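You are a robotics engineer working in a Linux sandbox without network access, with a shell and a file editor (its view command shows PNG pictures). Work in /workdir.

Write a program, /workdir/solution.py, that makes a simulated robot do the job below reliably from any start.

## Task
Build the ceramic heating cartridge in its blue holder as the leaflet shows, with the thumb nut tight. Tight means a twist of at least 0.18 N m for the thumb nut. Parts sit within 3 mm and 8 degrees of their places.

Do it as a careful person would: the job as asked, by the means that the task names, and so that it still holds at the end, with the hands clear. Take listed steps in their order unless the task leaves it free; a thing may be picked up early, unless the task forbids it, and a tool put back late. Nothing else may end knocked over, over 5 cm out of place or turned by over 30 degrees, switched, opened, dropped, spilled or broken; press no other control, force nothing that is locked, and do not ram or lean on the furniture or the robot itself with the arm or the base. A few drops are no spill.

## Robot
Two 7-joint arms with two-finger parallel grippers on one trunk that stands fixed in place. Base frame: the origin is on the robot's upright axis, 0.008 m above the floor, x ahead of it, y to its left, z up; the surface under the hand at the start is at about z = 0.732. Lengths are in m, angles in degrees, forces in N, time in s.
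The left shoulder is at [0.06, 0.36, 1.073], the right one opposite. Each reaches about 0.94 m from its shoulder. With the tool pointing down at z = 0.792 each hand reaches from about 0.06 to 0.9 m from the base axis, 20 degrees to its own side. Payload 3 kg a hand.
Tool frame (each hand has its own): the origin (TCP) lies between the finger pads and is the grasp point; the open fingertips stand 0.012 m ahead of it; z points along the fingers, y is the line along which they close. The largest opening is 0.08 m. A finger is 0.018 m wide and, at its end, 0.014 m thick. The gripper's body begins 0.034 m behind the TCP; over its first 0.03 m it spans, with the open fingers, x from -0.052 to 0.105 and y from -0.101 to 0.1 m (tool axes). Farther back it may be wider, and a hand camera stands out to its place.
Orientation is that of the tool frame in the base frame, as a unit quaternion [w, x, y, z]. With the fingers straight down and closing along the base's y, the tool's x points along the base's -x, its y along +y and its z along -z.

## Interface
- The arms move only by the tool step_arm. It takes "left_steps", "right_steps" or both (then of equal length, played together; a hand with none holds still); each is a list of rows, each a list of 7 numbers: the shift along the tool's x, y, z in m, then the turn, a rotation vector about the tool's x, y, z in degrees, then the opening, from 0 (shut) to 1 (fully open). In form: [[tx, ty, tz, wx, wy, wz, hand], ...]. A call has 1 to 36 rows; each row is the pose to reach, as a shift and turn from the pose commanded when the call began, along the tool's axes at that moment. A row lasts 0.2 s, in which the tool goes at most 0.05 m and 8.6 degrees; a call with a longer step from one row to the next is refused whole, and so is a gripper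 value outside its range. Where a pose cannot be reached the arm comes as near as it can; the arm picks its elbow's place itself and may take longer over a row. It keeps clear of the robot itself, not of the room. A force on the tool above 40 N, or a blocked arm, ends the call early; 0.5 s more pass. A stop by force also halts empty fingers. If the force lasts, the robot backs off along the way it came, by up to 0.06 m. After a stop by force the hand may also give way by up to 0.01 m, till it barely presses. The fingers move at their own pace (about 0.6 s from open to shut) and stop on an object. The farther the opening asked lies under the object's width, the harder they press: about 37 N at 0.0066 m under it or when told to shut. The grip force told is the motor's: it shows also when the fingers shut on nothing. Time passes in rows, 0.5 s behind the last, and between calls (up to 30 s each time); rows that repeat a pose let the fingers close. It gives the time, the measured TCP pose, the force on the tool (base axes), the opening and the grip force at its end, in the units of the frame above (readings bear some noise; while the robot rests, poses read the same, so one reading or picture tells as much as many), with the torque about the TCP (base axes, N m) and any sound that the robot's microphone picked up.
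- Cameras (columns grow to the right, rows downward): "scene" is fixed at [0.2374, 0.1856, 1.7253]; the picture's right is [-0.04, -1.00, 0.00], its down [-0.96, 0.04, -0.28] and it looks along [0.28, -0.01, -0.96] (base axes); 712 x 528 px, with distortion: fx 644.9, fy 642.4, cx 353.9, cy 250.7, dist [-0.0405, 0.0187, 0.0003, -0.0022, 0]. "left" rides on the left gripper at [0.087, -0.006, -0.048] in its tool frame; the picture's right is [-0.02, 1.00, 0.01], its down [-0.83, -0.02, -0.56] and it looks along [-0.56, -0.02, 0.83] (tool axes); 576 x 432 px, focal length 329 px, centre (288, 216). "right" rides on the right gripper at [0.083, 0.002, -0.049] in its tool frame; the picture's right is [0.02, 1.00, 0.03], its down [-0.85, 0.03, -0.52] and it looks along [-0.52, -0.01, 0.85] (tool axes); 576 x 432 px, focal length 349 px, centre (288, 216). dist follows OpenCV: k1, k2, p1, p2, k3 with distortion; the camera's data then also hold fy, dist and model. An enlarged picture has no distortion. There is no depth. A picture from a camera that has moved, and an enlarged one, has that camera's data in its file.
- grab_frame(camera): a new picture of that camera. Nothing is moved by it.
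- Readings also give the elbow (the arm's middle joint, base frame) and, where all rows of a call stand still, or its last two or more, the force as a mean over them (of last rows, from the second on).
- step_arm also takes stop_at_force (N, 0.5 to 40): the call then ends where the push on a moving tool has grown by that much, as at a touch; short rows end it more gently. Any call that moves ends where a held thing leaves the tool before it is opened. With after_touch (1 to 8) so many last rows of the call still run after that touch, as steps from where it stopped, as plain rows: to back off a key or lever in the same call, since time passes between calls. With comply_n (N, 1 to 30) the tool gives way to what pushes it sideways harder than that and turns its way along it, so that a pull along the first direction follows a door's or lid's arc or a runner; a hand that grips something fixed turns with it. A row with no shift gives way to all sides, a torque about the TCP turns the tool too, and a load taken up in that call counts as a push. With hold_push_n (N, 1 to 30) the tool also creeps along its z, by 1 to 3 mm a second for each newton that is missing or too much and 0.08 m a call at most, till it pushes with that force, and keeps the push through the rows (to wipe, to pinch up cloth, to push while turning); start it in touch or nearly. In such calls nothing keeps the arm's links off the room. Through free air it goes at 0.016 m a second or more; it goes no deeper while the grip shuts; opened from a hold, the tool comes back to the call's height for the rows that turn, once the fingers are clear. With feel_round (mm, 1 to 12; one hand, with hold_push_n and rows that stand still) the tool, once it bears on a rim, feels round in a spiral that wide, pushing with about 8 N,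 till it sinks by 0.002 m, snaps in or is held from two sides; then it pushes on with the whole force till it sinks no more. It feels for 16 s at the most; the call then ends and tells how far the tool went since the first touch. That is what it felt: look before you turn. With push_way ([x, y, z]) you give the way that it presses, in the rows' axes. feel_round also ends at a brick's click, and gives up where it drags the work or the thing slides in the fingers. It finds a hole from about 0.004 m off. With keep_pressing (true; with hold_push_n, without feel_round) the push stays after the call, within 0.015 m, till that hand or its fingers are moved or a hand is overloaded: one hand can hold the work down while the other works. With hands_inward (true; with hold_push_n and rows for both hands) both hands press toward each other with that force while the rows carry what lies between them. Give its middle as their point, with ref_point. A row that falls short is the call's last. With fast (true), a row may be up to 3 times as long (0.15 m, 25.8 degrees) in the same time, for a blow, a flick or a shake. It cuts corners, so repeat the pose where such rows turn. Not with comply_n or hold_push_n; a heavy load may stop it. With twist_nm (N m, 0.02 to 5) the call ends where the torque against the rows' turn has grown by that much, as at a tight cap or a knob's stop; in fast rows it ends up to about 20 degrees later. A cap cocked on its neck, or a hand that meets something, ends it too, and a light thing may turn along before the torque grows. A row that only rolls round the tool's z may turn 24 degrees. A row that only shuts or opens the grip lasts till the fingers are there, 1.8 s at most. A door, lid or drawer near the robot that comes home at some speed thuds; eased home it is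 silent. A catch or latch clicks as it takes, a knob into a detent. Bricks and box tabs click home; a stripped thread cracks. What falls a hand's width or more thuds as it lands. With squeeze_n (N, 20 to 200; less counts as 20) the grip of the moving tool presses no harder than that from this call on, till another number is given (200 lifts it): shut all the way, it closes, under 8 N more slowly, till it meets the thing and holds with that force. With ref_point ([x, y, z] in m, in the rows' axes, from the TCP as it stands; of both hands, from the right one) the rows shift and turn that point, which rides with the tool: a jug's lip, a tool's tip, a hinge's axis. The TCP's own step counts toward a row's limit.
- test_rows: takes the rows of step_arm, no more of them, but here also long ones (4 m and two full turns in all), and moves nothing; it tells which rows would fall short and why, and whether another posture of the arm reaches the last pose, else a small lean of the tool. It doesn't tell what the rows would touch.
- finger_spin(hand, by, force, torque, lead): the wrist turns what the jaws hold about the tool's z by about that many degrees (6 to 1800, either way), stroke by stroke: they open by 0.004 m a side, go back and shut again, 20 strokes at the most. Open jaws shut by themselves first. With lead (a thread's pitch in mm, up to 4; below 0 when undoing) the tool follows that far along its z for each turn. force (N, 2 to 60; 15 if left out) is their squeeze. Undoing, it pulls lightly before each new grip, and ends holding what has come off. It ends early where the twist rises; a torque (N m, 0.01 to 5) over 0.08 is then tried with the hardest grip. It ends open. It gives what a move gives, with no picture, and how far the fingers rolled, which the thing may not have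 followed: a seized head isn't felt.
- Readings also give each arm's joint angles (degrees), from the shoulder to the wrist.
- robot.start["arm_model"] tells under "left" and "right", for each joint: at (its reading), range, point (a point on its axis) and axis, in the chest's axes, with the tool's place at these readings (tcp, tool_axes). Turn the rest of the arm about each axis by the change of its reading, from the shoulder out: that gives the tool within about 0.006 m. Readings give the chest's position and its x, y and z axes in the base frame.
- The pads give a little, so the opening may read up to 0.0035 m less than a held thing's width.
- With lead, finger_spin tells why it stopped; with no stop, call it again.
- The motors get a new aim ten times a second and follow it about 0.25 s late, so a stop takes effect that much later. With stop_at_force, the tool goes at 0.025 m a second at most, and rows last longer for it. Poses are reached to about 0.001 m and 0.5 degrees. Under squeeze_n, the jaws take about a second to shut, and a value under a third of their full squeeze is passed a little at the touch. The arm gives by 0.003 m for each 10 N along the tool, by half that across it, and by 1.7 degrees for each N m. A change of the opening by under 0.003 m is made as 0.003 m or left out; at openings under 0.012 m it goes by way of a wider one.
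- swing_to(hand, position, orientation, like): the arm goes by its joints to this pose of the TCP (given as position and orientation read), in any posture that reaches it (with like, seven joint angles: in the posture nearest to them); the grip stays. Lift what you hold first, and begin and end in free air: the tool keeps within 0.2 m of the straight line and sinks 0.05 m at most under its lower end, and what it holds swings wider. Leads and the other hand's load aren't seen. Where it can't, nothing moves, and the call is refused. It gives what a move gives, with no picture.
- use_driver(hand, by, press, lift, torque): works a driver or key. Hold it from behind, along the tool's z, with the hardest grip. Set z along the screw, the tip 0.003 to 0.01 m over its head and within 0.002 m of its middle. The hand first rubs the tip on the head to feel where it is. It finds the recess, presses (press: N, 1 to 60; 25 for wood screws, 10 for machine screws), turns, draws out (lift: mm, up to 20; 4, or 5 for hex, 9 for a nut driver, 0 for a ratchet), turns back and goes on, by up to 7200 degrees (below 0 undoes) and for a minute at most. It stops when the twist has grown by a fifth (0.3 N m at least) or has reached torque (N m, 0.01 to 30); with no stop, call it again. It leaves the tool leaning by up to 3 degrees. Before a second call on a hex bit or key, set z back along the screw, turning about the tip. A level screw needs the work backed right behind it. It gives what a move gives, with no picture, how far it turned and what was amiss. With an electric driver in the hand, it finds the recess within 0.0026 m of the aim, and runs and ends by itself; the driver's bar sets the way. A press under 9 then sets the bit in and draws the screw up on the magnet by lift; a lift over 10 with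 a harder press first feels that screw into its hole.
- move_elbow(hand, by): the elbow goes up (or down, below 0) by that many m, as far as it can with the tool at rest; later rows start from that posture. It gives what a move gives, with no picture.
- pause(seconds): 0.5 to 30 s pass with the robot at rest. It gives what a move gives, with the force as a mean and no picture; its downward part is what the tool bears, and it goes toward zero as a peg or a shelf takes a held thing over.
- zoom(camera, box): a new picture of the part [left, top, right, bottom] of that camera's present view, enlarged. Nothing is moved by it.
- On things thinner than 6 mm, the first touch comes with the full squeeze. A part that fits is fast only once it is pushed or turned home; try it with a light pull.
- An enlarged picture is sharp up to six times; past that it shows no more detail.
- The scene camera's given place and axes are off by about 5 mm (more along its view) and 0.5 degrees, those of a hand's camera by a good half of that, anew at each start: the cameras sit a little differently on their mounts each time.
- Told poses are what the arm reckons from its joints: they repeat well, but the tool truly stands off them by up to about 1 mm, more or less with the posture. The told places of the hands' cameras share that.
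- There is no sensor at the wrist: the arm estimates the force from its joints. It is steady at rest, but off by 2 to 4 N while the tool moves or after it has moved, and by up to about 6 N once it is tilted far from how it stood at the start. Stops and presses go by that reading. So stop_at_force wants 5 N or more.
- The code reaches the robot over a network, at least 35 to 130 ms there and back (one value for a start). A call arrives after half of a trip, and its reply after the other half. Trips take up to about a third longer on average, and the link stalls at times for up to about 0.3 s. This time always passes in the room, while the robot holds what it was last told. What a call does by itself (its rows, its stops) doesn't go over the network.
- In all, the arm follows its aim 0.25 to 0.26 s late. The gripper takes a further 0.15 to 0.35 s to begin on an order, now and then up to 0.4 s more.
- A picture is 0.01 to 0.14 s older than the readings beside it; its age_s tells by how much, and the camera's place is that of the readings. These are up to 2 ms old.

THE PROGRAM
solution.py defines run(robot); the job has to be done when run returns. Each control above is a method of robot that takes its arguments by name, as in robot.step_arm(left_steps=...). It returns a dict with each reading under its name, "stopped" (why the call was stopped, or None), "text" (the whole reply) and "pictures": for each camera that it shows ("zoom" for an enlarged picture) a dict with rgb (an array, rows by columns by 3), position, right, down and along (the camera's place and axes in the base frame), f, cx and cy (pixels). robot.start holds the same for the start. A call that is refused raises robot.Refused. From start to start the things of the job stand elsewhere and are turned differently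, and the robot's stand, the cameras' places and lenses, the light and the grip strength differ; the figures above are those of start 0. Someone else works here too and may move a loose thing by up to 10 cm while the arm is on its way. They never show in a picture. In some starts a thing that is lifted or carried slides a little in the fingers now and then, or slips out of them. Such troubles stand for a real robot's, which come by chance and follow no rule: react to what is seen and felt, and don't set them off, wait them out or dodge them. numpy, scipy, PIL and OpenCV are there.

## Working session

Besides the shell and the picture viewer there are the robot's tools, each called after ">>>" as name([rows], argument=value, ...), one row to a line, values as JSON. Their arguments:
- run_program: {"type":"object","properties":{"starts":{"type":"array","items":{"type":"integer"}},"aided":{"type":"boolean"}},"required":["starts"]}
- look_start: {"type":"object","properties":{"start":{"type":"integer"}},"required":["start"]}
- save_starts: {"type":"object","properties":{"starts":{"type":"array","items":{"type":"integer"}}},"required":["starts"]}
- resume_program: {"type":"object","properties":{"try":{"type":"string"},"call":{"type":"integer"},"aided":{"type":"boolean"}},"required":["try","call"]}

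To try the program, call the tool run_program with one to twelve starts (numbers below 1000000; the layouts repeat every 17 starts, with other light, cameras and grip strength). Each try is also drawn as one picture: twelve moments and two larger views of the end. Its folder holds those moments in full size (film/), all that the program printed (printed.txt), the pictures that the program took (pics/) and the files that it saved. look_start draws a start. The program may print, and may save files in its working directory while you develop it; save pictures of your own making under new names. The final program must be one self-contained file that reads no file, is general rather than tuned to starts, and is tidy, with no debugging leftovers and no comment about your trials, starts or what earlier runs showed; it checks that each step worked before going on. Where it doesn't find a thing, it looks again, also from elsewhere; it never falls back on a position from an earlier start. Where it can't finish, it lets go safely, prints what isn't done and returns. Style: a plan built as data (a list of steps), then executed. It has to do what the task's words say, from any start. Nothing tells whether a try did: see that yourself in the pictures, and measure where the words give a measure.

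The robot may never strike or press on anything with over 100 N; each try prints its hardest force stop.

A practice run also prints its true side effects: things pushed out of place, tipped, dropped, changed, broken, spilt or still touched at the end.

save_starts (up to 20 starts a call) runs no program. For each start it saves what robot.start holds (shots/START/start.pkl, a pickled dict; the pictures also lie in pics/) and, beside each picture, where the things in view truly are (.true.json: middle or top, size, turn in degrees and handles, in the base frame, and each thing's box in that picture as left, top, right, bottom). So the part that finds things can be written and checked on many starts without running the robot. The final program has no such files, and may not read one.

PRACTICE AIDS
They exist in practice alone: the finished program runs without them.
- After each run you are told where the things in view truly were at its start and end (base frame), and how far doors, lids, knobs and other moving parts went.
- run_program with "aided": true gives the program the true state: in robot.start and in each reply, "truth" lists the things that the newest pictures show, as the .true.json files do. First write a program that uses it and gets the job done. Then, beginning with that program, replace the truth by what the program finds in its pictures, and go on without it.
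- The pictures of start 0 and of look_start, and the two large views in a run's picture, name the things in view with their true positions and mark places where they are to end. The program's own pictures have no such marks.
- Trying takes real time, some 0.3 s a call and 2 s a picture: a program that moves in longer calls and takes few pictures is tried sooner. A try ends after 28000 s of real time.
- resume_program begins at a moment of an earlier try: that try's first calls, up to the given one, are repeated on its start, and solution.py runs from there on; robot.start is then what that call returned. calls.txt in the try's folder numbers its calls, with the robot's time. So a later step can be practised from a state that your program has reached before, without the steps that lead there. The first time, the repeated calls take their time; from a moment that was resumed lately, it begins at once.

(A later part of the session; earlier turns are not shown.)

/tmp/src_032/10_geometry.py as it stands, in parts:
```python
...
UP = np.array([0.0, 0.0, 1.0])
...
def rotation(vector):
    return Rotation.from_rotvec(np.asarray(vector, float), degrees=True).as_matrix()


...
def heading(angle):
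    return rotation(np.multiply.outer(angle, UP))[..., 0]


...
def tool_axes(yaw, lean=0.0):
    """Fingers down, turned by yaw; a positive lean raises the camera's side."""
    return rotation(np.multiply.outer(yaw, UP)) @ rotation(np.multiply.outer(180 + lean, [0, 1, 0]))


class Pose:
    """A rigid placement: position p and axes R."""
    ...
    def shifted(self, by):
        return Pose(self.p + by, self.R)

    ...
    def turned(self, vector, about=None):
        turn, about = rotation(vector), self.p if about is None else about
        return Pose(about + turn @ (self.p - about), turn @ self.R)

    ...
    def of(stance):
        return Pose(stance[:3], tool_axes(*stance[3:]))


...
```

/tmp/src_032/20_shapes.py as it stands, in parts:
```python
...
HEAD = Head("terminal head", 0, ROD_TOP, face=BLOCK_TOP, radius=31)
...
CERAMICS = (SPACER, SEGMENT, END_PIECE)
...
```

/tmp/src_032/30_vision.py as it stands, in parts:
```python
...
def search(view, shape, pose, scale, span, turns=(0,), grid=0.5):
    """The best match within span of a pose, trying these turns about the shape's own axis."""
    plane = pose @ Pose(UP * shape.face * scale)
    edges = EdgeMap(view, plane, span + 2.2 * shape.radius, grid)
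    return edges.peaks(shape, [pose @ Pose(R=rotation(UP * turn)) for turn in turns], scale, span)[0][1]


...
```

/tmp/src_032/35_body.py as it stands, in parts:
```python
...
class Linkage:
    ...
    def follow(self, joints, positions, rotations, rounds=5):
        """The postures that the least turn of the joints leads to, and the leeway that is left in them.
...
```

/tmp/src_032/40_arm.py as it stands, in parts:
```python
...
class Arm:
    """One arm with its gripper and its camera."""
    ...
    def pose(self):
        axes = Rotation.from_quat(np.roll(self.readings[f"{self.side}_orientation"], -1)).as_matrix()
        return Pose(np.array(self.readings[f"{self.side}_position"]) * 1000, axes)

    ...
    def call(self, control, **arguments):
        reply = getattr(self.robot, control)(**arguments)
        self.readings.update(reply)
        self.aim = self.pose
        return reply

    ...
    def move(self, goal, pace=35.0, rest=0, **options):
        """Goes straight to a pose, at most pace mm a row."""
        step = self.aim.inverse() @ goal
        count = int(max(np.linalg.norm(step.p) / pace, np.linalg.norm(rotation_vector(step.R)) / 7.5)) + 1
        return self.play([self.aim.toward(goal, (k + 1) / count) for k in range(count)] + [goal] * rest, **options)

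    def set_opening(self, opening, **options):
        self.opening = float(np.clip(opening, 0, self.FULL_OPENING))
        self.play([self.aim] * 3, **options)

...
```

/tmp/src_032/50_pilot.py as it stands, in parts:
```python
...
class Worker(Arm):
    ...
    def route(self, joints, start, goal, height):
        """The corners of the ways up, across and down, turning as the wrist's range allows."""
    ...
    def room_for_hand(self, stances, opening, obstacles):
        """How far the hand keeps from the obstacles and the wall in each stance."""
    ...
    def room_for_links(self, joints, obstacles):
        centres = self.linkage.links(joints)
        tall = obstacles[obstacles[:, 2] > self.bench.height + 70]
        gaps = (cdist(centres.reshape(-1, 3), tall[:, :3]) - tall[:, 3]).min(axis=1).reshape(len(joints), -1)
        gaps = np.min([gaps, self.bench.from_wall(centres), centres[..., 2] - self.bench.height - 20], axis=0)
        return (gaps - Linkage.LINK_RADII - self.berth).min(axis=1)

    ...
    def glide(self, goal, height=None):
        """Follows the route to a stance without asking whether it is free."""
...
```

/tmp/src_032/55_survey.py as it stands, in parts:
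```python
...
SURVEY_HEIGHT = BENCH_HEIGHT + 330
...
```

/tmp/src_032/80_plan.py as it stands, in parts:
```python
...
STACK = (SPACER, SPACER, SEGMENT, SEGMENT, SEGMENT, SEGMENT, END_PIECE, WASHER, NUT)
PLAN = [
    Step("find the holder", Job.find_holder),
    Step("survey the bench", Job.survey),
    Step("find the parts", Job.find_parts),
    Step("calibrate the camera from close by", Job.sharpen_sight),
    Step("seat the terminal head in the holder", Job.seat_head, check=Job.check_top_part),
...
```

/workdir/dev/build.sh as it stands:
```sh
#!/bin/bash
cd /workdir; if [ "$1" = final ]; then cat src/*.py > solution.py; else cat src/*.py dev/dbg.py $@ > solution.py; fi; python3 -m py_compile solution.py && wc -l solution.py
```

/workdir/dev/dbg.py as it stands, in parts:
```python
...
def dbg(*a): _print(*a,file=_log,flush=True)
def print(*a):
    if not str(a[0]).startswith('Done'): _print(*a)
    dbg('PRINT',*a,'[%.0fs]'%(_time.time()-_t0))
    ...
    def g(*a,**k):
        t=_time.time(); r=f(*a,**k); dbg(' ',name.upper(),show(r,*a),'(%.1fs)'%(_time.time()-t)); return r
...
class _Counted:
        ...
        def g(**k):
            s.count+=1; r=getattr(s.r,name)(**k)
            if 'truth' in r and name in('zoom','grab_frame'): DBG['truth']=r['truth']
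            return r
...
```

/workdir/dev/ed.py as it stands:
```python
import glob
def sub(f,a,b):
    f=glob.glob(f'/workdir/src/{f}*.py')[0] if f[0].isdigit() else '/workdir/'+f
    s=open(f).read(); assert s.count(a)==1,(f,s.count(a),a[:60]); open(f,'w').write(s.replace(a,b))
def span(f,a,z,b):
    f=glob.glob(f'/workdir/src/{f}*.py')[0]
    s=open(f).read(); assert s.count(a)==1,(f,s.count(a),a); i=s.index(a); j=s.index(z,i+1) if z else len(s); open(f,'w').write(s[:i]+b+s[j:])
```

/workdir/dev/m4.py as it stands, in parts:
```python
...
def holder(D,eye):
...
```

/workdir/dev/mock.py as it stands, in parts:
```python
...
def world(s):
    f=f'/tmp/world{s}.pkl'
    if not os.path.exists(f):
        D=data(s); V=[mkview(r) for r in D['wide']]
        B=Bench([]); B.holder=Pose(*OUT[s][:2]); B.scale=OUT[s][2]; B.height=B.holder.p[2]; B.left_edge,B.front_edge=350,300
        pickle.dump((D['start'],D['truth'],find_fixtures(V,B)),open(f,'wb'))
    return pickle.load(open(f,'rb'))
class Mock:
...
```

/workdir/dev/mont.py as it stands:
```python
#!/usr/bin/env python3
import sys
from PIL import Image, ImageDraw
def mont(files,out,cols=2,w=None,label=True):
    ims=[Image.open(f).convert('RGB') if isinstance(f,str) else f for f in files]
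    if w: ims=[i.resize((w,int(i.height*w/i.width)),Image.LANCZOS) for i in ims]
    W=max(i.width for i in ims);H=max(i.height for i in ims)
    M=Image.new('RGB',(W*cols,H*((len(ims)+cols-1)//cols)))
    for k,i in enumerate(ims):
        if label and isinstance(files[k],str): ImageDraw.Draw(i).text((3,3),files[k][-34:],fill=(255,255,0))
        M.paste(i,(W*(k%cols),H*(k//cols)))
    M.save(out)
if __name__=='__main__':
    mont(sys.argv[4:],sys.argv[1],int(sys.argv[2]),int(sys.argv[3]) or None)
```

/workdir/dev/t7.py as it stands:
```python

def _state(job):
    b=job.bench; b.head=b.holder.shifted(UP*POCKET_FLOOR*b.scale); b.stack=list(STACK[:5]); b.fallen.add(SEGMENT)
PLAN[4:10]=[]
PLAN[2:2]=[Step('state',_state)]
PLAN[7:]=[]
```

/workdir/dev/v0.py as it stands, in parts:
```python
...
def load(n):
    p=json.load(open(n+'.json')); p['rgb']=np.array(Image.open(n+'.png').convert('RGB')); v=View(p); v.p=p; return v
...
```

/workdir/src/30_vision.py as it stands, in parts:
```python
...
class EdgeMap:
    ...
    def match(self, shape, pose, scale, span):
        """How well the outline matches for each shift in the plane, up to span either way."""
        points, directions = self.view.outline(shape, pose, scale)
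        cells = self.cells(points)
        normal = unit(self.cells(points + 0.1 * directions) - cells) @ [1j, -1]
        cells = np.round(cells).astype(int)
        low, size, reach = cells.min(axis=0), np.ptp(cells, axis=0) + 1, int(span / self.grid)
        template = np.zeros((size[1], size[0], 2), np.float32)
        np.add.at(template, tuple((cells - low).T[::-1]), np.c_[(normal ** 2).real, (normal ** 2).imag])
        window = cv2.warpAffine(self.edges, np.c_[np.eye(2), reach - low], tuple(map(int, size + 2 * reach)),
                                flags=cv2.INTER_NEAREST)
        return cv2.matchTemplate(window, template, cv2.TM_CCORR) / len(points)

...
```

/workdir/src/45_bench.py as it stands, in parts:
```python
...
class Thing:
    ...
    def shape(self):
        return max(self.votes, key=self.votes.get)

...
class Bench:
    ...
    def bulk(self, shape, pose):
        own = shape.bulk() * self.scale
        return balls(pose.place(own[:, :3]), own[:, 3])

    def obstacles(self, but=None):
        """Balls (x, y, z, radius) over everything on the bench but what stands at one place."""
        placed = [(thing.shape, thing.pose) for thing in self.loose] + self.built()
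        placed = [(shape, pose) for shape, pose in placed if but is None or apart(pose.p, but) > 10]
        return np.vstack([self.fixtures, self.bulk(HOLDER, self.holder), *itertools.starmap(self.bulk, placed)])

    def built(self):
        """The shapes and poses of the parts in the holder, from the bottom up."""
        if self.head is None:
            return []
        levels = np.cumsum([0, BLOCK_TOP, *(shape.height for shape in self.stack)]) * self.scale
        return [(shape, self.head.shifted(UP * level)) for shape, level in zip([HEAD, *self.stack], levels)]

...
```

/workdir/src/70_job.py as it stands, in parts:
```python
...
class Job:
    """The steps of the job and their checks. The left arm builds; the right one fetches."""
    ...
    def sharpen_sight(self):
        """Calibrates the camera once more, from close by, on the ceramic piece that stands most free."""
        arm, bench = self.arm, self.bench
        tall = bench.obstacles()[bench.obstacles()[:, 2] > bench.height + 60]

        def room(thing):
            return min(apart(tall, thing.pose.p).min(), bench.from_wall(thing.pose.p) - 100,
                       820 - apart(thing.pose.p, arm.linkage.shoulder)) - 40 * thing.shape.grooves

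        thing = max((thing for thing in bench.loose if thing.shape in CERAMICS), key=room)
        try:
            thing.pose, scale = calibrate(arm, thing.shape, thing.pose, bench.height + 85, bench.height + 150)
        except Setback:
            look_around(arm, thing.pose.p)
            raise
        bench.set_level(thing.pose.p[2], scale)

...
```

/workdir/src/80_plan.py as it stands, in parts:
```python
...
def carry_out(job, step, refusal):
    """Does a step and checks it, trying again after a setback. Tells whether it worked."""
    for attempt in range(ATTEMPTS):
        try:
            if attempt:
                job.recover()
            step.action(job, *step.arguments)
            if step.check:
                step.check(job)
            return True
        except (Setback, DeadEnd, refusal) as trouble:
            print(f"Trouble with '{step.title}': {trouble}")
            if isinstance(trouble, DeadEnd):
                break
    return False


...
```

```bash
cd /workdir && cat > /tmp/e.py <<'E'
import sys; sys.path.insert(0,'dev')
from ed import *
sub('30','''        cells = np.round(cells).astype(int)
        low, size, reach = cells.min(axis=0), np.ptp(cells, axis=0) + 1, int(span / self.grid)
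''','''        reach = int(span / self.grid)
        cells = np.clip(np.round(cells), -reach - 1, 2 * self.half + reach + 1).astype(int)
        low, size = cells.min(axis=0), np.ptp(cells, axis=0) + 1
''')
sub('70','''        thing = max((thing for thing in bench.loose if thing.shape in CERAMICS), key=room)
''','''        thing = max((thing for thing in bench.loose if thing.shape in CERAMICS and thing.upright), key=room)
''')
sub('80','''        except (Setback, DeadEnd, refusal) as trouble:''','''        except (Setback, DeadEnd, refusal, ValueError, cv2.error) as trouble:''')
E
python3 /tmp/e.py; dev/build.sh dev/t7.py
```

```text
1987 solution.py
```

>>> resume_program(try="032_start121", call=325)

```text
start 121: the program ran to its end; ended at 604 s after 158 calls; force stops 0; side effects: none; picture: runs/035_start121/film.png
truly, at the start (base frame, m): terminal head middle [0.452, 0.193, 0.834], turned 123.0 degrees; white spacer middle [0.613, -0.2, 0.742], turned 119.0 degrees; white spacer middle [0.587, 0.015, 0.742], turned 167.0 degrees; wound segment middle [0.416, 0.141, 0.742], turned 167.0 degrees; wound segment middle [0.494, -0.156, 0.742], turned -136.0 degrees; wound segment middle [0.509, 0.124, 0.742], turned -106.0 degrees; wound segment middle [0.652, 0.436, 0.742], turned 6.0 degrees; brown end piece middle [0.691, 0.251, 0.74], turned -175.0 degrees; thick washer middle [0.691, 0.142, 0.735], turned 58.0 degrees; thumb nut middle [0.683, 0.324, 0.74], turned 81.0 degrees; copper short element middle [0.767, -0.294, 0.796], turned -99.0 degrees; round cover middle [0.647, -0.477, 0.895], turned -99.0 degrees
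truly, at the end (base frame, m): terminal head middle [0.618, 0.165, 0.842], turned 80.0 degrees; white spacer middle [0.617, 0.166, 0.779], turned 80.0 degrees; white spacer middle [0.618, 0.165, 0.802], turned 81.0 degrees; wound segment middle [0.617, 0.166, 0.892], turned 81.0 degrees; wound segment middle [0.617, 0.165, 0.87], turned -100.0 degrees; wound segment middle [0.618, 0.166, 0.824], turned -99.0 degrees; brown end piece middle [0.618, 0.165, 0.913], turned -99.0 degrees; thick washer middle [0.691, 0.142, 0.735], turned 58.0 degrees; thumb nut middle [0.683, 0.324, 0.74], turned 81.0 degrees; round cover middle [0.647, -0.477, 0.895], turned -99.0 degrees; cartridge leaflet middle [0.939, 0.195, 0.871], turned -96.0 degrees; small boiler middle [0.657, -0.479, 0.806], turned -99.0 degrees; copper short element middle [0.767, -0.294, 0.796], turned -99.0 degrees
```

```bash
cd /workdir && cat > dev/slips.py <<'E'
import glob,re,numpy as np,sys
for f in sorted(glob.glob('runs/*/log.txt')):
    if int(f[5:8])<int(sys.argv[1]): continue
    L=[l for l in open(f) if l.startswith('#')]; g=None; held=False
    for l in L:
        m=re.search(r't=([\d.]+).* p=\[([^\]]*)\].* lean ([-\d.]+) w=([\d.]+) g=([\d.]+)',l)
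        if not m: continue
        t,p,w,gf=float(m[1]),np.array(m[2].split(),float),float(m[4]),float(m[5])
        if 'left the tool' in l or (held and w<1 and gf>10):
            print(f[5:-8],'w%.0f'%g[2],'dt %.1f'%(t-g[0]),'dz %.0f'%(p[2]-g[1][2]),'dxy %.0f'%np.hypot(*(p-g[1])[:2]),'lean',m[3],end=' | ')
        h=gf>10 and w>3
        if h and not held: g=(t,p,w)
        held=h
E
python3 dev/slips.py 0
```

```text
025_start105 w35 dt 1.6 dz 45 dxy 1 lean 44.9 | 025_start112 w6 dt 1.7 dz 46 dxy 0 lean -0.0 | 025_start112 w29 dt 4.1 dz 262 dxy 15 lean 15.1 | 025_start112 w29 dt 2.7 dz 107 dxy 1 lean 14.7 | 025_start113 w37 dt 3.7 dz 230 dxy 2 lean 44.7 | 025_start114 w36 dt 2.9 dz 149 dxy 1 lean -0.2 | 029_start114 w25 dt 3.6 dz 236 dxy 2 lean 36.9 | 032_start116 w35 dt 1.3 dz 40 dxy 0 lean 44.9 | 032_start116 w35 dt 2.8 dz 118 dxy 1 lean 0.3 | 032_start119 w6 dt 1.7 dz 45 dxy 0 lean -0.1 | 032_start120 w27 dt 1.4 dz 45 dxy 1 lean 30.1 | 032_start121 w38 dt 3.3 dz 164 dxy 0 lean 45.0 | 032_start121 w38 dt 1.5 dz 45 dxy 1 lean 0.1 | 032_start123 w36 dt 1.7 dz 45 dxy 1 lean 45.0 | 033_start132 w28 dt 1.7 dz 46 dxy 0 lean 0.1 | 033_start137 w40 dt 2.1 dz 52 dxy 1 lean 45.0 | 033_start137 w40 dt 1.4 dz 43 dxy 0 lean 0.1 | 
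```

```bash
cd /workdir && cat > dev/chaos.py <<'E'

_play=Arm.play; _ch={'done':set(),'rng':None}
def _p(self,poses,**o):
    b=self.bench
    if _ch['rng'] is None: _ch['rng']=np.random.default_rng(int(self.lens['f']*10))
    rng=_ch['rng']; key=len(b.built())
    if self.load and len(poses)>5 and key not in _ch['done'] and self.held.p[2]<b.height+60:
        _ch['done'].add(key); shape=self.load.shape
        if rng.random()<(0.99 if shape is HEAD else 0.45):
            k=int(rng.integers(2,min(len(poses),12 if shape is HEAD else 10))); _play(self,poses[:k])
            if shape is not HEAD: self.move(self.aim.turned(heading(rng.uniform(0,360))*rng.uniform(5,22)))
            self.set_opening(self.width+10); self.call('pause',seconds=0.5); self.set_opening(0); self.move(poses[k-1])
            dbg('CHAOS',shape.name,self.pose.p); return 'chaos'
    return _play(self,poses,**o)
Arm.play=_p
_pr=print
def print(*a):
    (dbg if str(a[0]).endswith('chaos') else _pr)(*a)
PLAN[-2:-1]=[]
E
dev/build.sh dev/chaos.py
```

```text
2000 solution.py
```

>>> run_program(starts=[1001,1002,1003,1004,1005,1006,1007,1008], aided=true)

```text
start 1001: the program ran to its end; ended at 931 s after 975 calls; force stops 0; side effects: cart coil2 broken; picture: runs/036_start1001/film.png
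truly, at the start (base frame, m): terminal head middle [0.599, 0.609, 0.841], turned 152.0 degrees; white spacer middle [0.757, 0.208, 0.752], turned -164.0 degrees; white spacer middle [0.601, 0.261, 0.752], turned 168.0 degrees; wound segment middle [0.663, 0.438, 0.752], turned -11.0 degrees; wound segment middle [0.453, 0.298, 0.752], turned 152.0 degrees; wound segment middle [0.448, 0.613, 0.752], turned -172.0 degrees; wound segment middle [0.638, 0.126, 0.752], turned -20.0 degrees; brown end piece middle [0.661, 0.279, 0.75], turned -98.0 degrees; thick washer middle [0.576, 0.486, 0.745], turned -34.0 degrees; thumb nut middle [0.438, 0.392, 0.75], turned -19.0 degrees; copper short element middle [0.887, -0.005, 0.809], turned -75.0 degrees; round cover middle [0.851, -0.221, 0.912], turned -75.0 degrees; small boiler middle [0.861, -0.219, 0.819], turned -75.0 degrees
truly, at the end (base frame, m): terminal head middle [0.565, 0.355, 0.849], turned 105.0 degrees; white spacer middle [0.565, 0.355, 0.788], turned -75.0 degrees; white spacer middle [0.564, 0.355, 0.81], turned -76.0 degrees; wound segment middle [0.565, 0.355, 0.876], turned -74.0 degrees; wound segment middle [0.565, 0.355, 0.854], turned 105.0 degrees; wound segment middle [7.093, -4.778, -60.008], turned -72.0 degrees; wound segment middle [0.564, 0.355, 0.832], turned -75.0 degrees; brown end piece middle [0.661, 0.279, 0.75], turned -98.0 degrees; thick washer middle [0.576, 0.486, 0.745], turned -34.0 degrees; thumb nut middle [0.438, 0.392, 0.75], turned -19.0 degrees; cartridge leaflet middle [0.855, 0.393, 0.875], turned -76.0 degrees
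Trouble with 'put a wound segment on the rod': no wound segment is in sight
Trouble with 'put a wound segment on the rod': no wound segment is in sight
Trouble with 'put a wound segment on the rod': no wound segment is in sight
Trouble with 'put a wound segment on the rod': no wound segment is in sight
Not done: put a wound segment on the rod; put a brown end piece on the rod; put a thick washer on the rod; put a thumb nut on the rod; take the hands away

start 1002: the program ran to its end; ended at 1187 s after 1807 calls; force stops 0; side effects: none; picture: runs/036_start1002/film.png
truly, at the start (base frame, m): terminal head middle [0.775, 0.106, 0.834], turned 85.0 degrees; white spacer middle [0.636, 0.204, 0.746], turned -118.0 degrees; white spacer middle [0.402, 0.005, 0.746], turned 81.0 degrees; wound segment middle [0.6, -0.057, 0.746], turned 14.0 degrees; wound segment middle [0.523, 0.101, 0.746], turned 127.0 degrees; wound segment middle [0.799, -0.183, 0.746], turned -45.0 degrees; wound segment middle [0.457, 0.15, 0.746], turned -34.0 degrees; brown end piece middle [0.723, 0.026, 0.745], turned 140.0 degrees; thick washer middle [0.507, -0.144, 0.74], turned 65.0 degrees; thumb nut middle [0.582, 0.336, 0.745], turned 164.0 degrees; copper short element middle [0.771, -0.385, 0.803], turned -98.0 degrees; round cover middle [0.653, -0.57, 0.905], turned -98.0 degrees; small boiler middle [0.664, -0.571, 0.813], turned -98.0 degrees
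truly, at the end (base frame, m): terminal head middle [0.781, 0.084, 0.768], turned 91.0 degrees; white spacer middle [0.636, 0.204, 0.746], turned -118.0 degrees; white spacer middle [0.402, 0.005, 0.746], turned 81.0 degrees; wound segment middle [0.6, -0.057, 0.746], turned 14.0 degrees; wound segment middle [0.523, 0.101, 0.746], turned 127.0 degrees; wound segment middle [0.799, -0.183, 0.746], turned -45.0 degrees; wound segment middle [0.457, 0.15, 0.746], turned -34.0 degrees; brown end piece middle [0.723, 0.026, 0.745], turned 140.0 degrees; thick washer middle [0.507, -0.144, 0.74], turned 65.0 degrees; thumb nut middle [0.582, 0.336, 0.745], turned 164.0 degrees; round cover middle [0.653, -0.57, 0.905], turned -98.0 degrees; cartridge leaflet middle [0.941, 0.033, 0.859], turned -98.0 degrees; small boiler middle [0.664, -0.571, 0.813], turned -98.0 degrees; copper short element middle [0.771, -0.385, 0.803], turned -98.0 degrees
Trouble with 'seat the terminal head in the holder': no terminal head is in sight
Trouble with 'seat the terminal head in the holder': no terminal head is in sight
Trouble with 'seat the terminal head in the holder': no terminal head is in sight
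Not done: seat the terminal head in the holder; put a white spacer on the rod; put a white spacer on the rod; put a wound segment on the rod; put a wound segment on the rod; put a wound segment on the rod; put a wound segment on the rod; put a brown end piece on the rod; put a thick washer on the rod; put a thumb nut on the rod; take the hands away

start 1003: the program ran to its end; ended at 3073 s after 5531 calls; force stops 0; side effects: none; picture: runs/036_start1003/film.png
truly, at the start (base frame, m): terminal head middle [0.581, 0.374, 0.832], turned 145.0 degrees; white spacer middle [0.455, 0.036, 0.743], turned -6.0 degrees; white spacer middle [0.549, -0.019, 0.743], turned -20.0 degrees; wound segment middle [0.642, 0.276, 0.743], turned -119.0 degrees; wound segment middle [0.456, 0.297, 0.743], turned -61.0 degrees; wound segment middle [0.594, 0.135, 0.743], turned -146.0 degrees; wound segment middle [0.675, 0.063, 0.743], turned 99.0 degrees; brown end piece middle [0.417, 0.139, 0.741], turned 7.0 degrees; thick washer middle [0.763, -0.013, 0.736], turned 139.0 degrees; thumb nut middle [0.679, 0.159, 0.741], turned 83.0 degrees; copper short element middle [0.776, -0.207, 0.798], turned -88.0 degrees; round cover middle [0.694, -0.411, 0.898], turned -88.0 degrees; cartridge leaflet middle [0.851, 0.294, 0.868], turned -84.0 degrees
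truly, at the end (base frame, m): terminal head middle [0.517, 0.428, 0.749], turned -77.0 degrees; white spacer middle [0.455, 0.036, 0.743], turned -6.0 degrees; white spacer middle [0.549, -0.019, 0.743], turned -20.0 degrees; wound segment middle [0.642, 0.276, 0.743], turned -119.0 degrees; wound segment middle [0.456, 0.297, 0.743], turned -61.0 degrees; wound segment middle [0.594, 0.135, 0.743], turned -146.0 degrees; wound segment middle [0.675, 0.063, 0.743], turned 99.0 degrees; brown end piece middle [0.417, 0.139, 0.741], turned 7.0 degrees; thick washer middle [0.763, -0.013, 0.736], turned 139.0 degrees; thumb nut middle [0.679, 0.159, 0.741], turned 83.0 degrees; round cover middle [0.694, -0.411, 0.898], turned -88.0 degrees; cartridge leaflet middle [0.851, 0.294, 0.868], turned -84.0 degrees; small boiler middle [0.705, -0.41, 0.808], turned -88.0 degrees
Trouble with 'seat the terminal head in the holder': the terminal head could not be picked up
Trouble with 'seat the terminal head in the holder': the terminal head could not be picked up
Trouble with 'seat the terminal head in the holder': the terminal head could not be picked up
Not done: seat the terminal head in the holder; put a white spacer on the rod; put a white spacer on the rod; put a wound segment on the rod; put a wound segment on the rod; put a wound segment on the rod; put a wound segment on the rod; put a brown end piece on the rod; put a thick washer on the rod; put a thumb nut on the rod; take the hands away

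start 1004: the program ran to its end; ended at 558 s after 852 calls; force stops 0; side effects: none; picture: runs/036_start1004/film.png
truly, at the start (base frame, m): terminal head middle [0.487, 0.299, 0.844], turned 32.0 degrees; white spacer middle [0.526, 0.437, 0.749], turned 0.0 degrees; white spacer middle [0.652, 0.352, 0.749], turned -136.0 degrees; wound segment middle [0.445, 0.01, 0.749], turned -142.0 degrees; wound segment middle [0.585, 0.115, 0.749], turned 157.0 degrees; wound segment middle [0.445, 0.42, 0.749], turned -104.0 degrees; wound segment middle [0.631, 0.146, 0.749], turned -117.0 degrees; brown end piece middle [0.588, 0.486, 0.747], turned -3.0 degrees; thick washer middle [0.708, 0.016, 0.742], turned 120.0 degrees; thumb nut middle [0.356, 0.538, 0.747], turned 14.0 degrees; copper short element middle [0.879, -0.063, 0.804], turned -79.0 degrees; round cover middle [0.83, -0.276, 0.904], turned -79.0 degrees; small boiler middle [0.84, -0.274, 0.814], turned -79.0 degrees; cartridge leaflet middle [0.847, 0.398, 0.88], turned -79.0 degrees
truly, at the end (base frame, m): terminal head middle [0.438, 0.194, 0.756], turned -142.0 degrees; white spacer middle [0.526, 0.437, 0.749], turned 0.0 degrees; white spacer middle [0.652, 0.352, 0.749], turned -136.0 degrees; wound segment middle [0.445, 0.01, 0.749], turned -142.0 degrees; wound segment middle [0.585, 0.115, 0.749], turned 157.0 degrees; wound segment middle [0.445, 0.42, 0.749], turned -104.0 degrees; wound segment middle [0.631, 0.146, 0.749], turned -117.0 degrees; brown end piece middle [0.588, 0.486, 0.747], turned -3.0 degrees; thick washer middle [0.708, 0.016, 0.742], turned 120.0 degrees; cartridge leaflet middle [0.847, 0.398, 0.88], turned -79.0 degrees
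Trouble with 'seat the terminal head in the holder': no terminal head is in sight
Trouble with 'seat the terminal head in the holder': no terminal head is in sight
Trouble with 'seat the terminal head in the holder': no terminal head is in sight
Not done: seat the terminal head in the holder; put a white spacer on the rod; put a white spacer on the rod; put a wound segment on the rod; put a wound segment on the rod; put a wound segment on the rod; put a wound segment on the rod; put a brown end piece on the rod; put a thick washer on the rod; put a thumb nut on the rod; take the hands away

start 1005: the program ran to its end; ended at 520 s after 748 calls; force stops 0; side effects: none; picture: runs/036_start1005/film.png
truly, at the start (base frame, m): terminal head middle [0.452, 0.193, 0.834], turned 123.0 degrees; white spacer middle [0.613, -0.2, 0.742], turned 119.0 degrees; white spacer middle [0.587, 0.015, 0.742], turned 167.0 degrees; wound segment middle [0.416, 0.141, 0.742], turned 167.0 degrees; wound segment middle [0.494, -0.156, 0.742], turned -136.0 degrees; wound segment middle [0.509, 0.124, 0.742], turned -106.0 degrees; wound segment middle [0.651, 0.437, 0.742], turned 6.0 degrees; brown end piece middle [0.691, 0.251, 0.74], turned -175.0 degrees; thick washer middle [0.691, 0.143, 0.735], turned 58.0 degrees; thumb nut middle [0.683, 0.324, 0.74], turned 81.0 degrees; copper short element middle [0.767, -0.294, 0.796], turned -99.0 degrees; small boiler middle [0.657, -0.479, 0.806], turned -99.0 degrees
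truly, at the end (base frame, m): terminal head middle [0.441, 0.145, 0.756], turned 103.0 degrees; white spacer middle [0.613, -0.2, 0.742], turned 119.0 degrees; white spacer middle [0.587, 0.015, 0.742], turned 167.0 degrees; wound segment middle [0.416, 0.141, 0.742], turned 167.0 degrees; wound segment middle [0.494, -0.156, 0.742], turned -136.0 degrees; wound segment middle [0.507, 0.122, 0.742], turned -103.0 degrees; wound segment middle [0.651, 0.437, 0.742], turned 6.0 degrees; brown end piece middle [0.691, 0.251, 0.74], turned -175.0 degrees; thick washer middle [0.691, 0.143, 0.735], turned 58.0 degrees; thumb nut middle [0.683, 0.324, 0.74], turned 81.0 degrees; round cover middle [0.647, -0.477, 0.895], turned -99.0 degrees; cartridge leaflet middle [0.939, 0.196, 0.871], turned -96.0 degrees; small boiler middle [0.657, -0.479, 0.806], turned -99.0 degrees; copper short element middle [0.767, -0.294, 0.796], turned -99.0 degrees
Trouble with 'seat the terminal head in the holder': no terminal head is in sight
Trouble with 'seat the terminal head in the holder': no terminal head is in sight
Trouble with 'seat the terminal head in the holder': no terminal head is in sight
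Not done: seat the terminal head in the holder; put a white spacer on the rod; put a white spacer on the rod; put a wound segment on the rod; put a wound segment on the rod; put a wound segment on the rod; put a wound segment on the rod; put a brown end piece on the rod; put a thick washer on the rod; put a thumb nut on the rod; take the hands away

start 1006: the program ran to its end; ended at 801 s after 758 calls; force stops 0; side effects: none; picture: runs/036_start1006/film.png
truly, at the start (base frame, m): terminal head middle [0.639, 0.379, 0.841], turned -13.0 degrees; white spacer middle [0.454, 0.081, 0.756], turned -14.0 degrees; white spacer middle [0.691, 0.321, 0.756], turned 24.0 degrees; wound segment middle [0.449, 0.169, 0.756], turned -91.0 degrees; wound segment middle [0.576, -0.037, 0.756], turned 111.0 degrees; wound segment middle [0.717, 0.091, 0.756], turned -148.0 degrees; wound segment middle [0.739, 0.005, 0.756], turned -53.0 degrees; brown end piece middle [0.741, 0.231, 0.755], turned -18.0 degrees; thick washer middle [0.676, 0.184, 0.75], turned -59.0 degrees; thumb nut middle [0.661, 0.074, 0.755], turned -155.0 degrees; copper short element middle [0.804, -0.274, 0.815], turned -94.0 degrees; cartridge leaflet middle [0.891, 0.082, 0.873], turned -100.0 degrees; small boiler middle [0.712, -0.469, 0.825], turned -94.0 degrees
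truly, at the end (base frame, m): terminal head middle [0.612, 0.169, 0.848], turned -93.0 degrees; white spacer middle [0.612, 0.169, 0.79], turned 86.0 degrees; white spacer middle [0.612, 0.169, 0.811], turned -93.0 degrees; wound segment middle [0.611, 0.169, 0.832], turned -93.0 degrees; wound segment middle [0.613, 0.169, 0.894], turned 86.0 degrees; wound segment middle [0.612, 0.169, 0.873], turned -90.0 degrees; wound segment middle [0.612, 0.168, 0.853], turned -93.0 degrees; brown end piece middle [0.612, 0.169, 0.913], turned 86.0 degrees; thick washer middle [0.612, 0.169, 0.925], turned -143.0 degrees; thumb nut middle [0.612, 0.169, 0.943], turned -155.0 degrees; round cover middle [0.701, -0.468, 0.919], turned -94.0 degrees; small boiler middle [0.712, -0.469, 0.825], turned -94.0 degrees
Trouble with 'put a white spacer on the rod': the left arm has no free way to [567. 205. 986.]
Trouble with 'put a white spacer on the rod': the left arm has no free way to [578. 214. 986.]
Trouble with 'put a wound segment on the rod': the left arm was stopped on its way: stopped in row 6 (left hand): the held thing left the tool; the commanded pose is now the measured one

start 1007: the program ran to its end; ended at 584 s after 528 calls; force stops 0; side effects: none; picture: runs/036_start1007/film.png
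truly, at the start (base frame, m): terminal head middle [0.71, 0.404, 0.832], turned -155.0 degrees; white spacer middle [0.7, 0.234, 0.745], turned 126.0 degrees; white spacer middle [0.576, 0.053, 0.745], turned 150.0 degrees; wound segment middle [0.672, 0.484, 0.745], turned -108.0 degrees; wound segment middle [0.542, 0.466, 0.745], turned -116.0 degrees; wound segment middle [0.594, -0.019, 0.745], turned 168.0 degrees; wound segment middle [0.487, 0.245, 0.745], turned 68.0 degrees; brown end piece middle [0.543, 0.361, 0.743], turned 126.0 degrees; thick washer middle [0.409, 0.075, 0.738], turned 29.0 degrees; thumb nut middle [0.723, 0.096, 0.743], turned 99.0 degrees
truly, at the end (base frame, m): terminal head middle [0.595, 0.225, 0.84], turned 90.0 degrees; white spacer middle [0.595, 0.225, 0.802], turned 92.0 degrees; white spacer middle [0.595, 0.225, 0.78], turned 87.0 degrees; wound segment middle [0.595, 0.224, 0.867], turned 90.0 degrees; wound segment middle [0.595, 0.224, 0.845], turned -90.0 degrees; wound segment middle [0.595, 0.224, 0.889], turned -90.0 degrees; wound segment middle [0.595, 0.225, 0.823], turned 89.0 degrees; brown end piece middle [0.595, 0.224, 0.908], turned 91.0 degrees; thick washer middle [0.595, 0.224, 0.921], turned 29.0 degrees; thumb nut middle [0.595, 0.225, 0.938], turned -168.0 degrees; round cover middle [0.724, -0.405, 0.901], turned -90.0 degrees; small boiler middle [0.735, -0.405, 0.81], turned -90.0 degrees

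start 1008: the program ran to its end; ended at 1355 s after 2138 calls; force stops 0; side effects: none; picture: runs/036_start1008/film.png
truly, at the start (base frame, m): terminal head middle [0.666, 0.293, 0.845], turned -27.0 degrees; white spacer middle [0.599, 0.027, 0.758], turned 140.0 degrees; white spacer middle [0.472, 0.362, 0.758], turned -71.0 degrees; wound segment middle [0.36, -0.082, 0.758], turned -65.0 degrees; wound segment middle [0.564, -0.033, 0.758], turned -3.0 degrees; wound segment middle [0.566, 0.36, 0.758], turned -144.0 degrees; wound segment middle [0.695, 0.112, 0.758], turned -52.0 degrees; brown end piece middle [0.735, 0.378, 0.756], turned -151.0 degrees; thick washer middle [0.659, -0.043, 0.751], turned 167.0 degrees; thumb nut middle [0.406, 0.13, 0.756], turned 48.0 degrees; copper short element middle [0.762, -0.276, 0.815], turned -96.0 degrees; cartridge leaflet middle [0.871, 0.03, 0.872], turned -90.0 degrees
truly, at the end (base frame, m): terminal head middle [0.602, 0.341, 0.764], turned 86.0 degrees; white spacer middle [0.599, 0.027, 0.758], turned 140.0 degrees; white spacer middle [0.472, 0.362, 0.758], turned -71.0 degrees; wound segment middle [0.36, -0.082, 0.758], turned -65.0 degrees; wound segment middle [0.564, -0.033, 0.758], turned -3.0 degrees; wound segment middle [0.555, 0.359, 0.758], turned -142.0 degrees; wound segment middle [0.695, 0.112, 0.758], turned -52.0 degrees; brown end piece middle [0.735, 0.378, 0.756], turned -151.0 degrees; thick washer middle [0.659, -0.043, 0.751], turned 167.0 degrees; thumb nut middle [0.406, 0.13, 0.756], turned 48.0 degrees; round cover middle [0.653, -0.467, 0.918], turned -96.0 degrees; small boiler middle [0.664, -0.468, 0.825], turned -96.0 degrees;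 cartridge leaflet middle [0.871, 0.03, 0.872], turned -90.0 degrees; copper short element middle [0.762, -0.276, 0.815], turned -96.0 degrees
Trouble with 'seat the terminal head in the holder': no terminal head is in sight
Trouble with 'seat the terminal head in the holder': the terminal head could not be picked up
Trouble with 'seat the terminal head in the holder': no terminal head is in sight
Not done: seat the terminal head in the holder; put a white spacer on the rod; put a white spacer on the rod; put a wound segment on the rod; put a wound segment on the rod; put a wound segment on the rod; put a wound segment on the rod; put a brown end piece on the rod; put a thick washer on the rod; put a thumb nut on the rod; take the hands away
```

```bash
cd /workdir && for r in runs/036_*; do echo $r; grep -h "CHAOS" $r/log.txt | cut -c7-60 | tr '\n' ';'; echo; done; ls runs/036_start1004/film; python3 dev/mont.py /tmp/m.png 3 560 $(for s in 1002 1003 1004 1005 1008; do ls runs/036_start$s/film/* | tail -1; done)
```

```text
runs/036_start1001
terminal head [590.1 539.8 975.8];white spacer [599.9 259.2 902.3];wound segment [456.8 589.  999.8];
runs/036_start1002
terminal head [660.1  81.8 965.1];
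runs/036_start1003
terminal head [560.  293.4 966.4];
runs/036_start1004
terminal head [534.5 308.8 983.8];
runs/036_start1005
terminal head [571.1 173.2 969.9];
runs/036_start1006
terminal head [623.3 257.4 971. ];white spacer [455.1  79.2 991.7];white spacer [679.2 297.5 992.1];wound segment [711.8  19.8 991.8];wound segment [715.3  92.7 899.9];brown end piece [740.8 232.4 876.1];thick washer [675.3 184.2 991.8];
runs/036_start1007
terminal head [696.9 382.9 964.8];wound segment [592.6   0.  989.2];thumb nut [721.1  96.5 843.6];
runs/036_start1008
terminal head [609.7 209.8 980.3];
00_0s.png
01_26s.png
02_58s.png
03_81s.png
04_109s.png
05_143s.png
06_188s.png
07_233s.png
08_290s.png
09_359s.png
10_466s.png
11_558s.png
```

View /tmp/m.png

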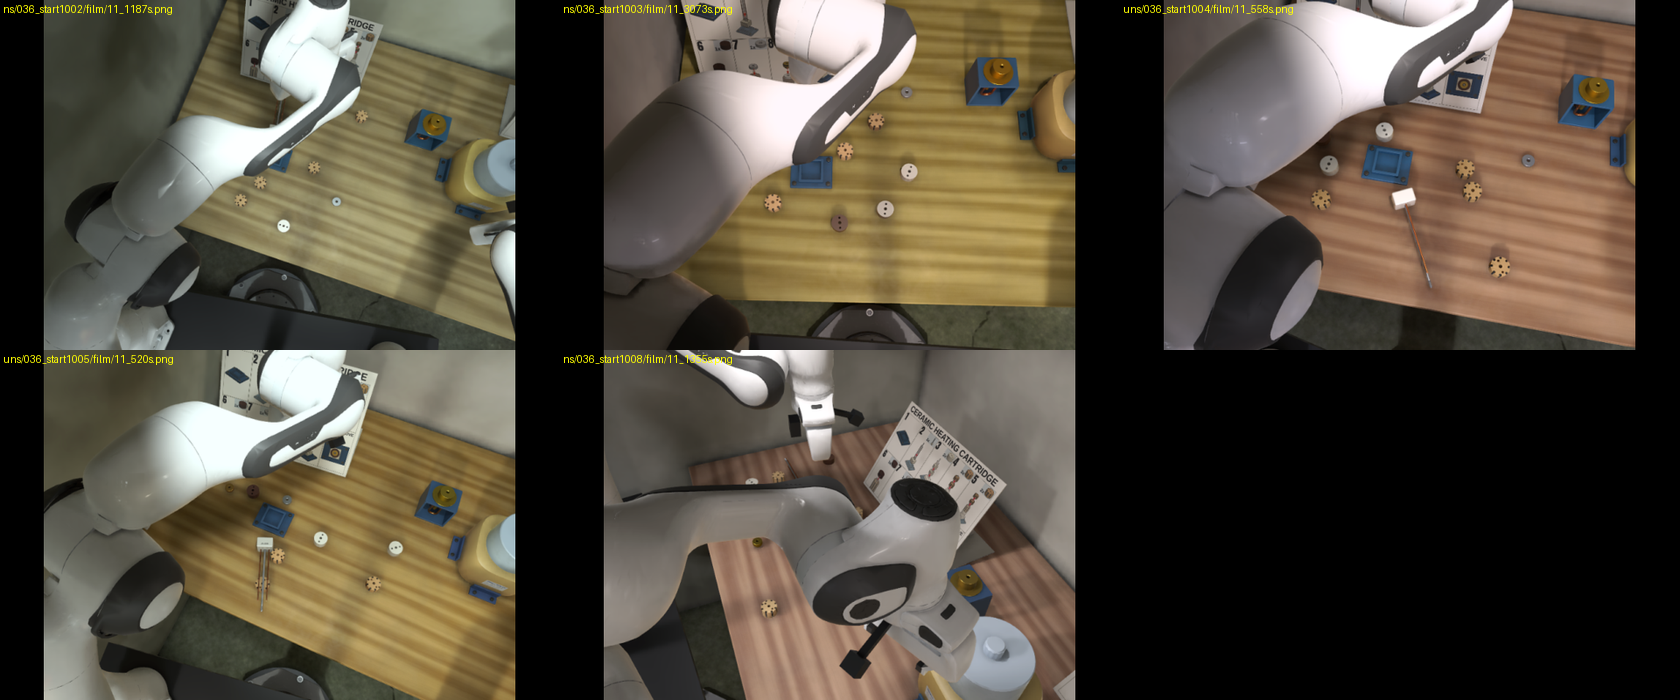

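```bash
cd /workdir && grep -n "no free way" -B16 runs/036_start1006/log.txt | grep -v "rec#\|fit#" | cut -c1-190
```

```text
305-  LOOK_AROUND [('wound', 1, [739.0, 5.0]), ('thumb', 1, [661.0, 75.0]), ('wound', 1, [576.0, -36.0]), ('wound', 1, [448.0, 169.0]), ('wound', 2, [718.0, 93.0]), ('thick', 2, [676.0, 185.
306-  PLAN_TRANSFER ('left', ('white spacer', array([654.48, 289.92, 763.02,  45.  ,  45.  ]), <[611.82 169.12 943.05] yaw -93.7 tilt 0.0>)) (0.2s)
307-#274 t=268.3 l step_arm n=23  p=[667.4 291.5 991.2] yaw 11.8 lean 39.7 w=50.2 g=0.0 F=[-1.1 -0.6  0.3] M=0.12 q=[  5  44  -4  64  12 111  14]  
308-#275 t=271.1 l step_arm n=11  p=[655.1 290.7 808.6] yaw 44.9 lean 44.8 w=50.2 g=0.0 F=[-0.1 -1.   0.6] M=0.11 q=[ 1 50 -4 84 32 85 28]  
313-#281 t=273.1 l step_arm n=2  p=[653.7 289.6 785.6] yaw 45.0 lean 44.8 w=50.2 g=0.1 F=[-0.1 -0.6  0.8] M=0.25 q=[ 1 52 -4 83 32 83 27]  
314-#282 t=274.7 l step_arm n=5 {'stop_at_force': 8} p=[654.2 289.6 763.5] yaw 45.0 lean 44.7 w=50.2 g=0.1 F=[ 0.  -1.7  0.7] M=0.02 q=[ 1 55 -4 82 32 82 27]  
315-#283 t=276.4 l step_arm n=3  p=[654.  289.5 762.8] yaw 45.0 lean 45.0 w=35.0 g=22.1 F=[ 0.3 -1.5 -0.6] M=-0.06 q=[ 1 55 -4 81 32 82 27]  
317-#285 t=277.9 l step_arm n=4  p=[653.8 290.  808.1] yaw 45.0 lean 45.0 w=35.0 g=21.8 F=[ 0.6 -0.6 -0.7] M=-0.17 q=[ 1 50 -4 84 32 85 28]  
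318:PRINT Trouble with 'put a white spacer on the rod': the left arm has no free way to [567. 205. 986.] [345s]
--
326-#293 t=296.5 l step_arm n=3  p=[577.6 344.2 761.6] yaw -135.1 lean 44.9 w=50.2 g=0.0 F=[1.8 1.3 1. ] M=0.28 q=[   5   31    2  131 -109   37  -26]  
327-#294 t=297.8 l step_arm n=4  p=[577.5 344.3 806.6] yaw -135.1 lean 44.9 w=50.2 g=0.1 F=[2.3 2.2 1.3] M=-0.07 q=[   4   23    2  134 -104   36  -32]  
328-  PLAN_TRANSFER ('left', ('white spacer', array([577.31, 344.59, 763.02, 210.  ,  45.  ]), <[611.82 169.12 943.04] yaw 86.3 tilt 0.0>)) (0.3s)
329-#295 t=301.7 l step_arm n=15  p=[577.5 344.7 808.2] yaw -149.7 lean 45.0 w=50.2 g=0.0 F=[1.2 2.5 1.7] M=-0.02 q=[   1   22    2  135 -125   29  -27]  
337-#304 t=304.6 l step_arm n=2  p=[577.3 344.7 786.5] yaw -149.9 lean 44.9 w=50.2 g=0.1 F=[2.3 1.3 1.1] M=0.22 q=[   1   26    3  134 -127   31  -24]  
338-#305 t=306.1 l step_arm n=5 {'stop_at_force': 8} p=[577.  344.6 763.7] yaw -149.8 lean 44.9 w=50.2 g=0.0 F=[1.4 1.8 2.3] M=0.14 q=[   1   30    3  132 -129   32  -22]  
339-#306 t=307.7 l step_arm n=3  p=[576.9 344.6 763.7] yaw -149.9 lean 44.8 w=35.0 g=21.9 F=[1.5 1.9 2.3] M=0.12 q=[   1   30    3  132 -129   32  -22]  
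341-#308 t=309.1 l step_arm n=4  p=[576.4 345.3 808. ] yaw -149.9 lean 44.8 w=35.0 g=21.6 F=[2.5 1.1 0.6] M=0.2 q=[   1   22    2  135 -125   29  -27]  
342:PRINT Trouble with 'put a white spacer on the rod': the left arm has no free way to [578. 214. 986.] [381s]
```

```bash
cd /workdir && sed -n 316p\;340p runs/036_start1006/log.txt | cut -c1-120; grep "CALIBRATE\|EDGE" runs/036_start1006/log.txt | cut -c1-120; sed -n 31,40p dev/mock.py | cut -c1-260; cat dev/lib.py | head -8 | cut -c1-200
```

```text
  fit#171 check_grip white spacer <[651.87 287.66 745.92] yaw 169.6 tilt 0.0> sup 1.00 moved [ 0.07  0.12 -0.28] [1.0]
  fit#179 check_grip white spacer <[579.57 346.07 745.77] yaw 169.3 tilt 0.0> sup 0.96 moved [ 0.1  -0.22 -0.43] [0.96]
  FIND_BENCH_EDGE 360.0 (0.0s)
  FIND_BENCH_EDGE 314.0 (0.0s)
  CALIBRATE ((<[611.16 168.83 745.98] yaw 86.4 tilt 0.0>, np.float64(0.937406516416087)), array([2.52, 1.57, 2.93]), arr
  FIND_BENCH_EDGE 348.0 (0.0s)
  FIND_BENCH_EDGE 300.0 (0.0s)
  CALIBRATE ((<[453.76  80.43 746.2 ] yaw 166.4 tilt 0.0>, np.float64(0.9463805461563157)), array([1.74, 1.69, 2.19]), a
def sim(a):
    s,seed=a; start,T,F=world(s); R=Mock(start); J=Job(R,[HEAD,*STACK]); B=J.bench; rng=np.random.default_rng(seed*100+s)
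    B.holder=Pose(*OUT[s][:2]); B.scale=OUT[s][2]; B.height=B.holder.p[2]; B.left_edge,B.front_edge=350,300; B.fixtures=F
    for t in T:
        for k in KINDS:
            if k.name==t['name']: B.note(k,Pose(np.array(t['centre'])*1e3,rotation(UP*(t['yaw']+(rng.uniform(0,180) if seed else 0)))),1)
    if seed:
        for t in B.loose:
            for _ in range(20):
                p=t.pose.p+heading(rng.uniform(0,360))*rng.uniform(30,100); O=B.obstacles(but=t.pose.p)
import glob,pickle,sys,time
exec(''.join(open(f).read() for f in sorted(glob.glob('/workdir/src/*.py'))))
from PIL import Image
KINDS=(HEAD,SEGMENT,END_PIECE,SPACER,NUT,WASHER)
sys.path.insert(0,'/workdir/dev')
from mont import mont
np.set_printoptions(precision=2,suppress=True,linewidth=200)
Pose.__repr__=lambda s:f"<{s.p.round(2)} yaw {s.yaw:.1f} z {s.R[:,2].round(3)}>"
```

```bash
cd /workdir && cat > /tmp/a.py <<'E'
__name__='x'
exec(open('/workdir/dev/mock.py').read())
start,T,F=world(20); R=Mock(start); J=Job(R,[HEAD,*STACK]); B=J.bench; A=J.arm; R.w=35
B.holder=Pose([611.2,168.8,746],rotation(UP*86.4)); B.scale=.946; B.height=746; B.left_edge,B.front_edge=348,300; B.fixtures=F; B.head=B.holder.shifted(UP*7.6)
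J.helper.glide(J.helper.home,SURVEY_HEIGHT)
for st,q,goal in (([653.8,290,808.1,45,45],[1,50,-4,84,32,85,28],[567,205,986,141.7,45]),([576.4,345.3,808,-150,45],[1,22,2,135,-125,29,-27],[578,214,986,127,45])):
    st=np.array(st,float); P=Pose.of(st); q,_=A.linkage.follow(np.array([q],float),P.p[None],P.R[None]); O=np.vstack([B.obstacles(),J.helper.bulk()])
    cs=A.route(q,st[None],np.array([goal],float),B.travel_height); print(np.vstack(cs)); s=st[None]
    for c in cs[1:]:
        n=int(np.ceil(np.max(abs(c-s)/[45,45,60,20,20])-1e-3))
        for s in np.linspace(s,c,n+1)[1:]:
            q,l=A.linkage.follow(q,s[:,:3],tool_axes(*s[:,3:].T)); print(s[0].round(),q[0].round(),l.round(),A.room_for_links(q,O).round(),A.room_for_hand(s,35,O).round())
print(A.linkage.limits)
E
python3 /tmp/a.py
```

```text
[[653.8  290.   808.1   45.    45.  ]
 [653.8  290.   991.58  45.    45.  ]
 [567.   205.   991.58 141.7   45.  ]
 [567.   205.   986.   141.7   45.  ]]
[654. 290. 854.  45.  45.] [ 1. 45. -5. 85. 31. 88. 30.] [51.] [43.] [69.]
[654. 290. 900.  45.  45.] [ 1. 41. -5. 85. 31. 91. 31.] [55.] [43.] [71.]
[654. 290. 946.  45.  45.] [ 1. 37. -5. 84. 31. 95. 33.] [59.] [43.] [71.]
[654. 290. 992.  45.  45.] [  1.  34.  -5.  82.  31. 100.  36.] [62.] [43.] [71.]
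[636. 273. 992.  64.  45.] [  2.  24.  -6. 101.  40.  85.  45.] [70.] [31.] [94.]
[619. 256. 992.  84.  45.] [  5.  14.  -7. 117.  51.  68.  54.] [54.] [37.] [80.]
[602. 239. 992. 103.  45.] [  8.   5.  -5. 130.  62.  51.  62.] [41.] [62.] [66.]
[584. 222. 992. 122.  45.] [ 13.  -1.  -2. 139.  77.  32.  68.] [32.] [85.] [58.]
[567. 205. 992. 142.  45.] [ 18.  -2.   4. 141.  99.  12.  68.] [30.] [99.] [57.]
[567. 205. 986. 142.  45.] [ 18.  -2.   4. 140. 101.  12.  66.] [31.] [100.] [54.]
[[ 576.4   345.3   808.   -150.     45.  ]
 [ 576.4   345.3   991.58 -150.     45.  ]
 [ 578.    214.    991.58 -233.     45.  ]
 [ 578.    214.    986.   -233.     45.  ]]
[ 576.  345.  854. -150.   45.] [   2.   15.    1.  138. -119.   26.  -34.] [33.] [70.] [49.]
[ 576.  345.  900. -150.   45.] [   2.    8.    0.  140. -111.   23.  -44.] [31.] [70.] [50.]
[ 576.  345.  946. -150.   45.] [   2.    1.   -1.  142. -100.   22.  -56.] [29.] [70.] [62.]
[ 576.  345.  992. -150.   45.] [  2.  -5.  -1. 144. -89.  21. -69.] [27.] [71.] [101.]
[ 577.  319.  992. -167.   45.] [   1.   -4.   -2.  142. -105.    9.  -66.] [29.] [68.] [112.]
[ 577.  293.  992. -183.   45.] [   3.    1.   -2.  132. -143.   -3.  -38.] [18.] [63.] [93.]
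[ 577.  267.  992. -200.   45.] [ -69.   12.   76.  128. -164.   -6.  -29.] [-99.] [16.] [76.]
[ 578.  240.  992. -216.   45.] [ -65.   25.   72.  123. -164.  -12.  -53.] [-99.] [-38.] [64.]
[ 578.  214.  992. -233.   45.] [ -57.   33.   66.  115. -164.  -22.  -68.] [-99.] [-56.] [57.]
[ 578.  214.  986. -233.   45.] [ -57.   33.   66.  116. -164.  -21.  -69.] [-3.] [-57.] [53.]
[[-164.  -99. -164.    6. -164.  -33. -209.]
 [ 164.   99.  164.  174.  164.  179.  119.]]
```

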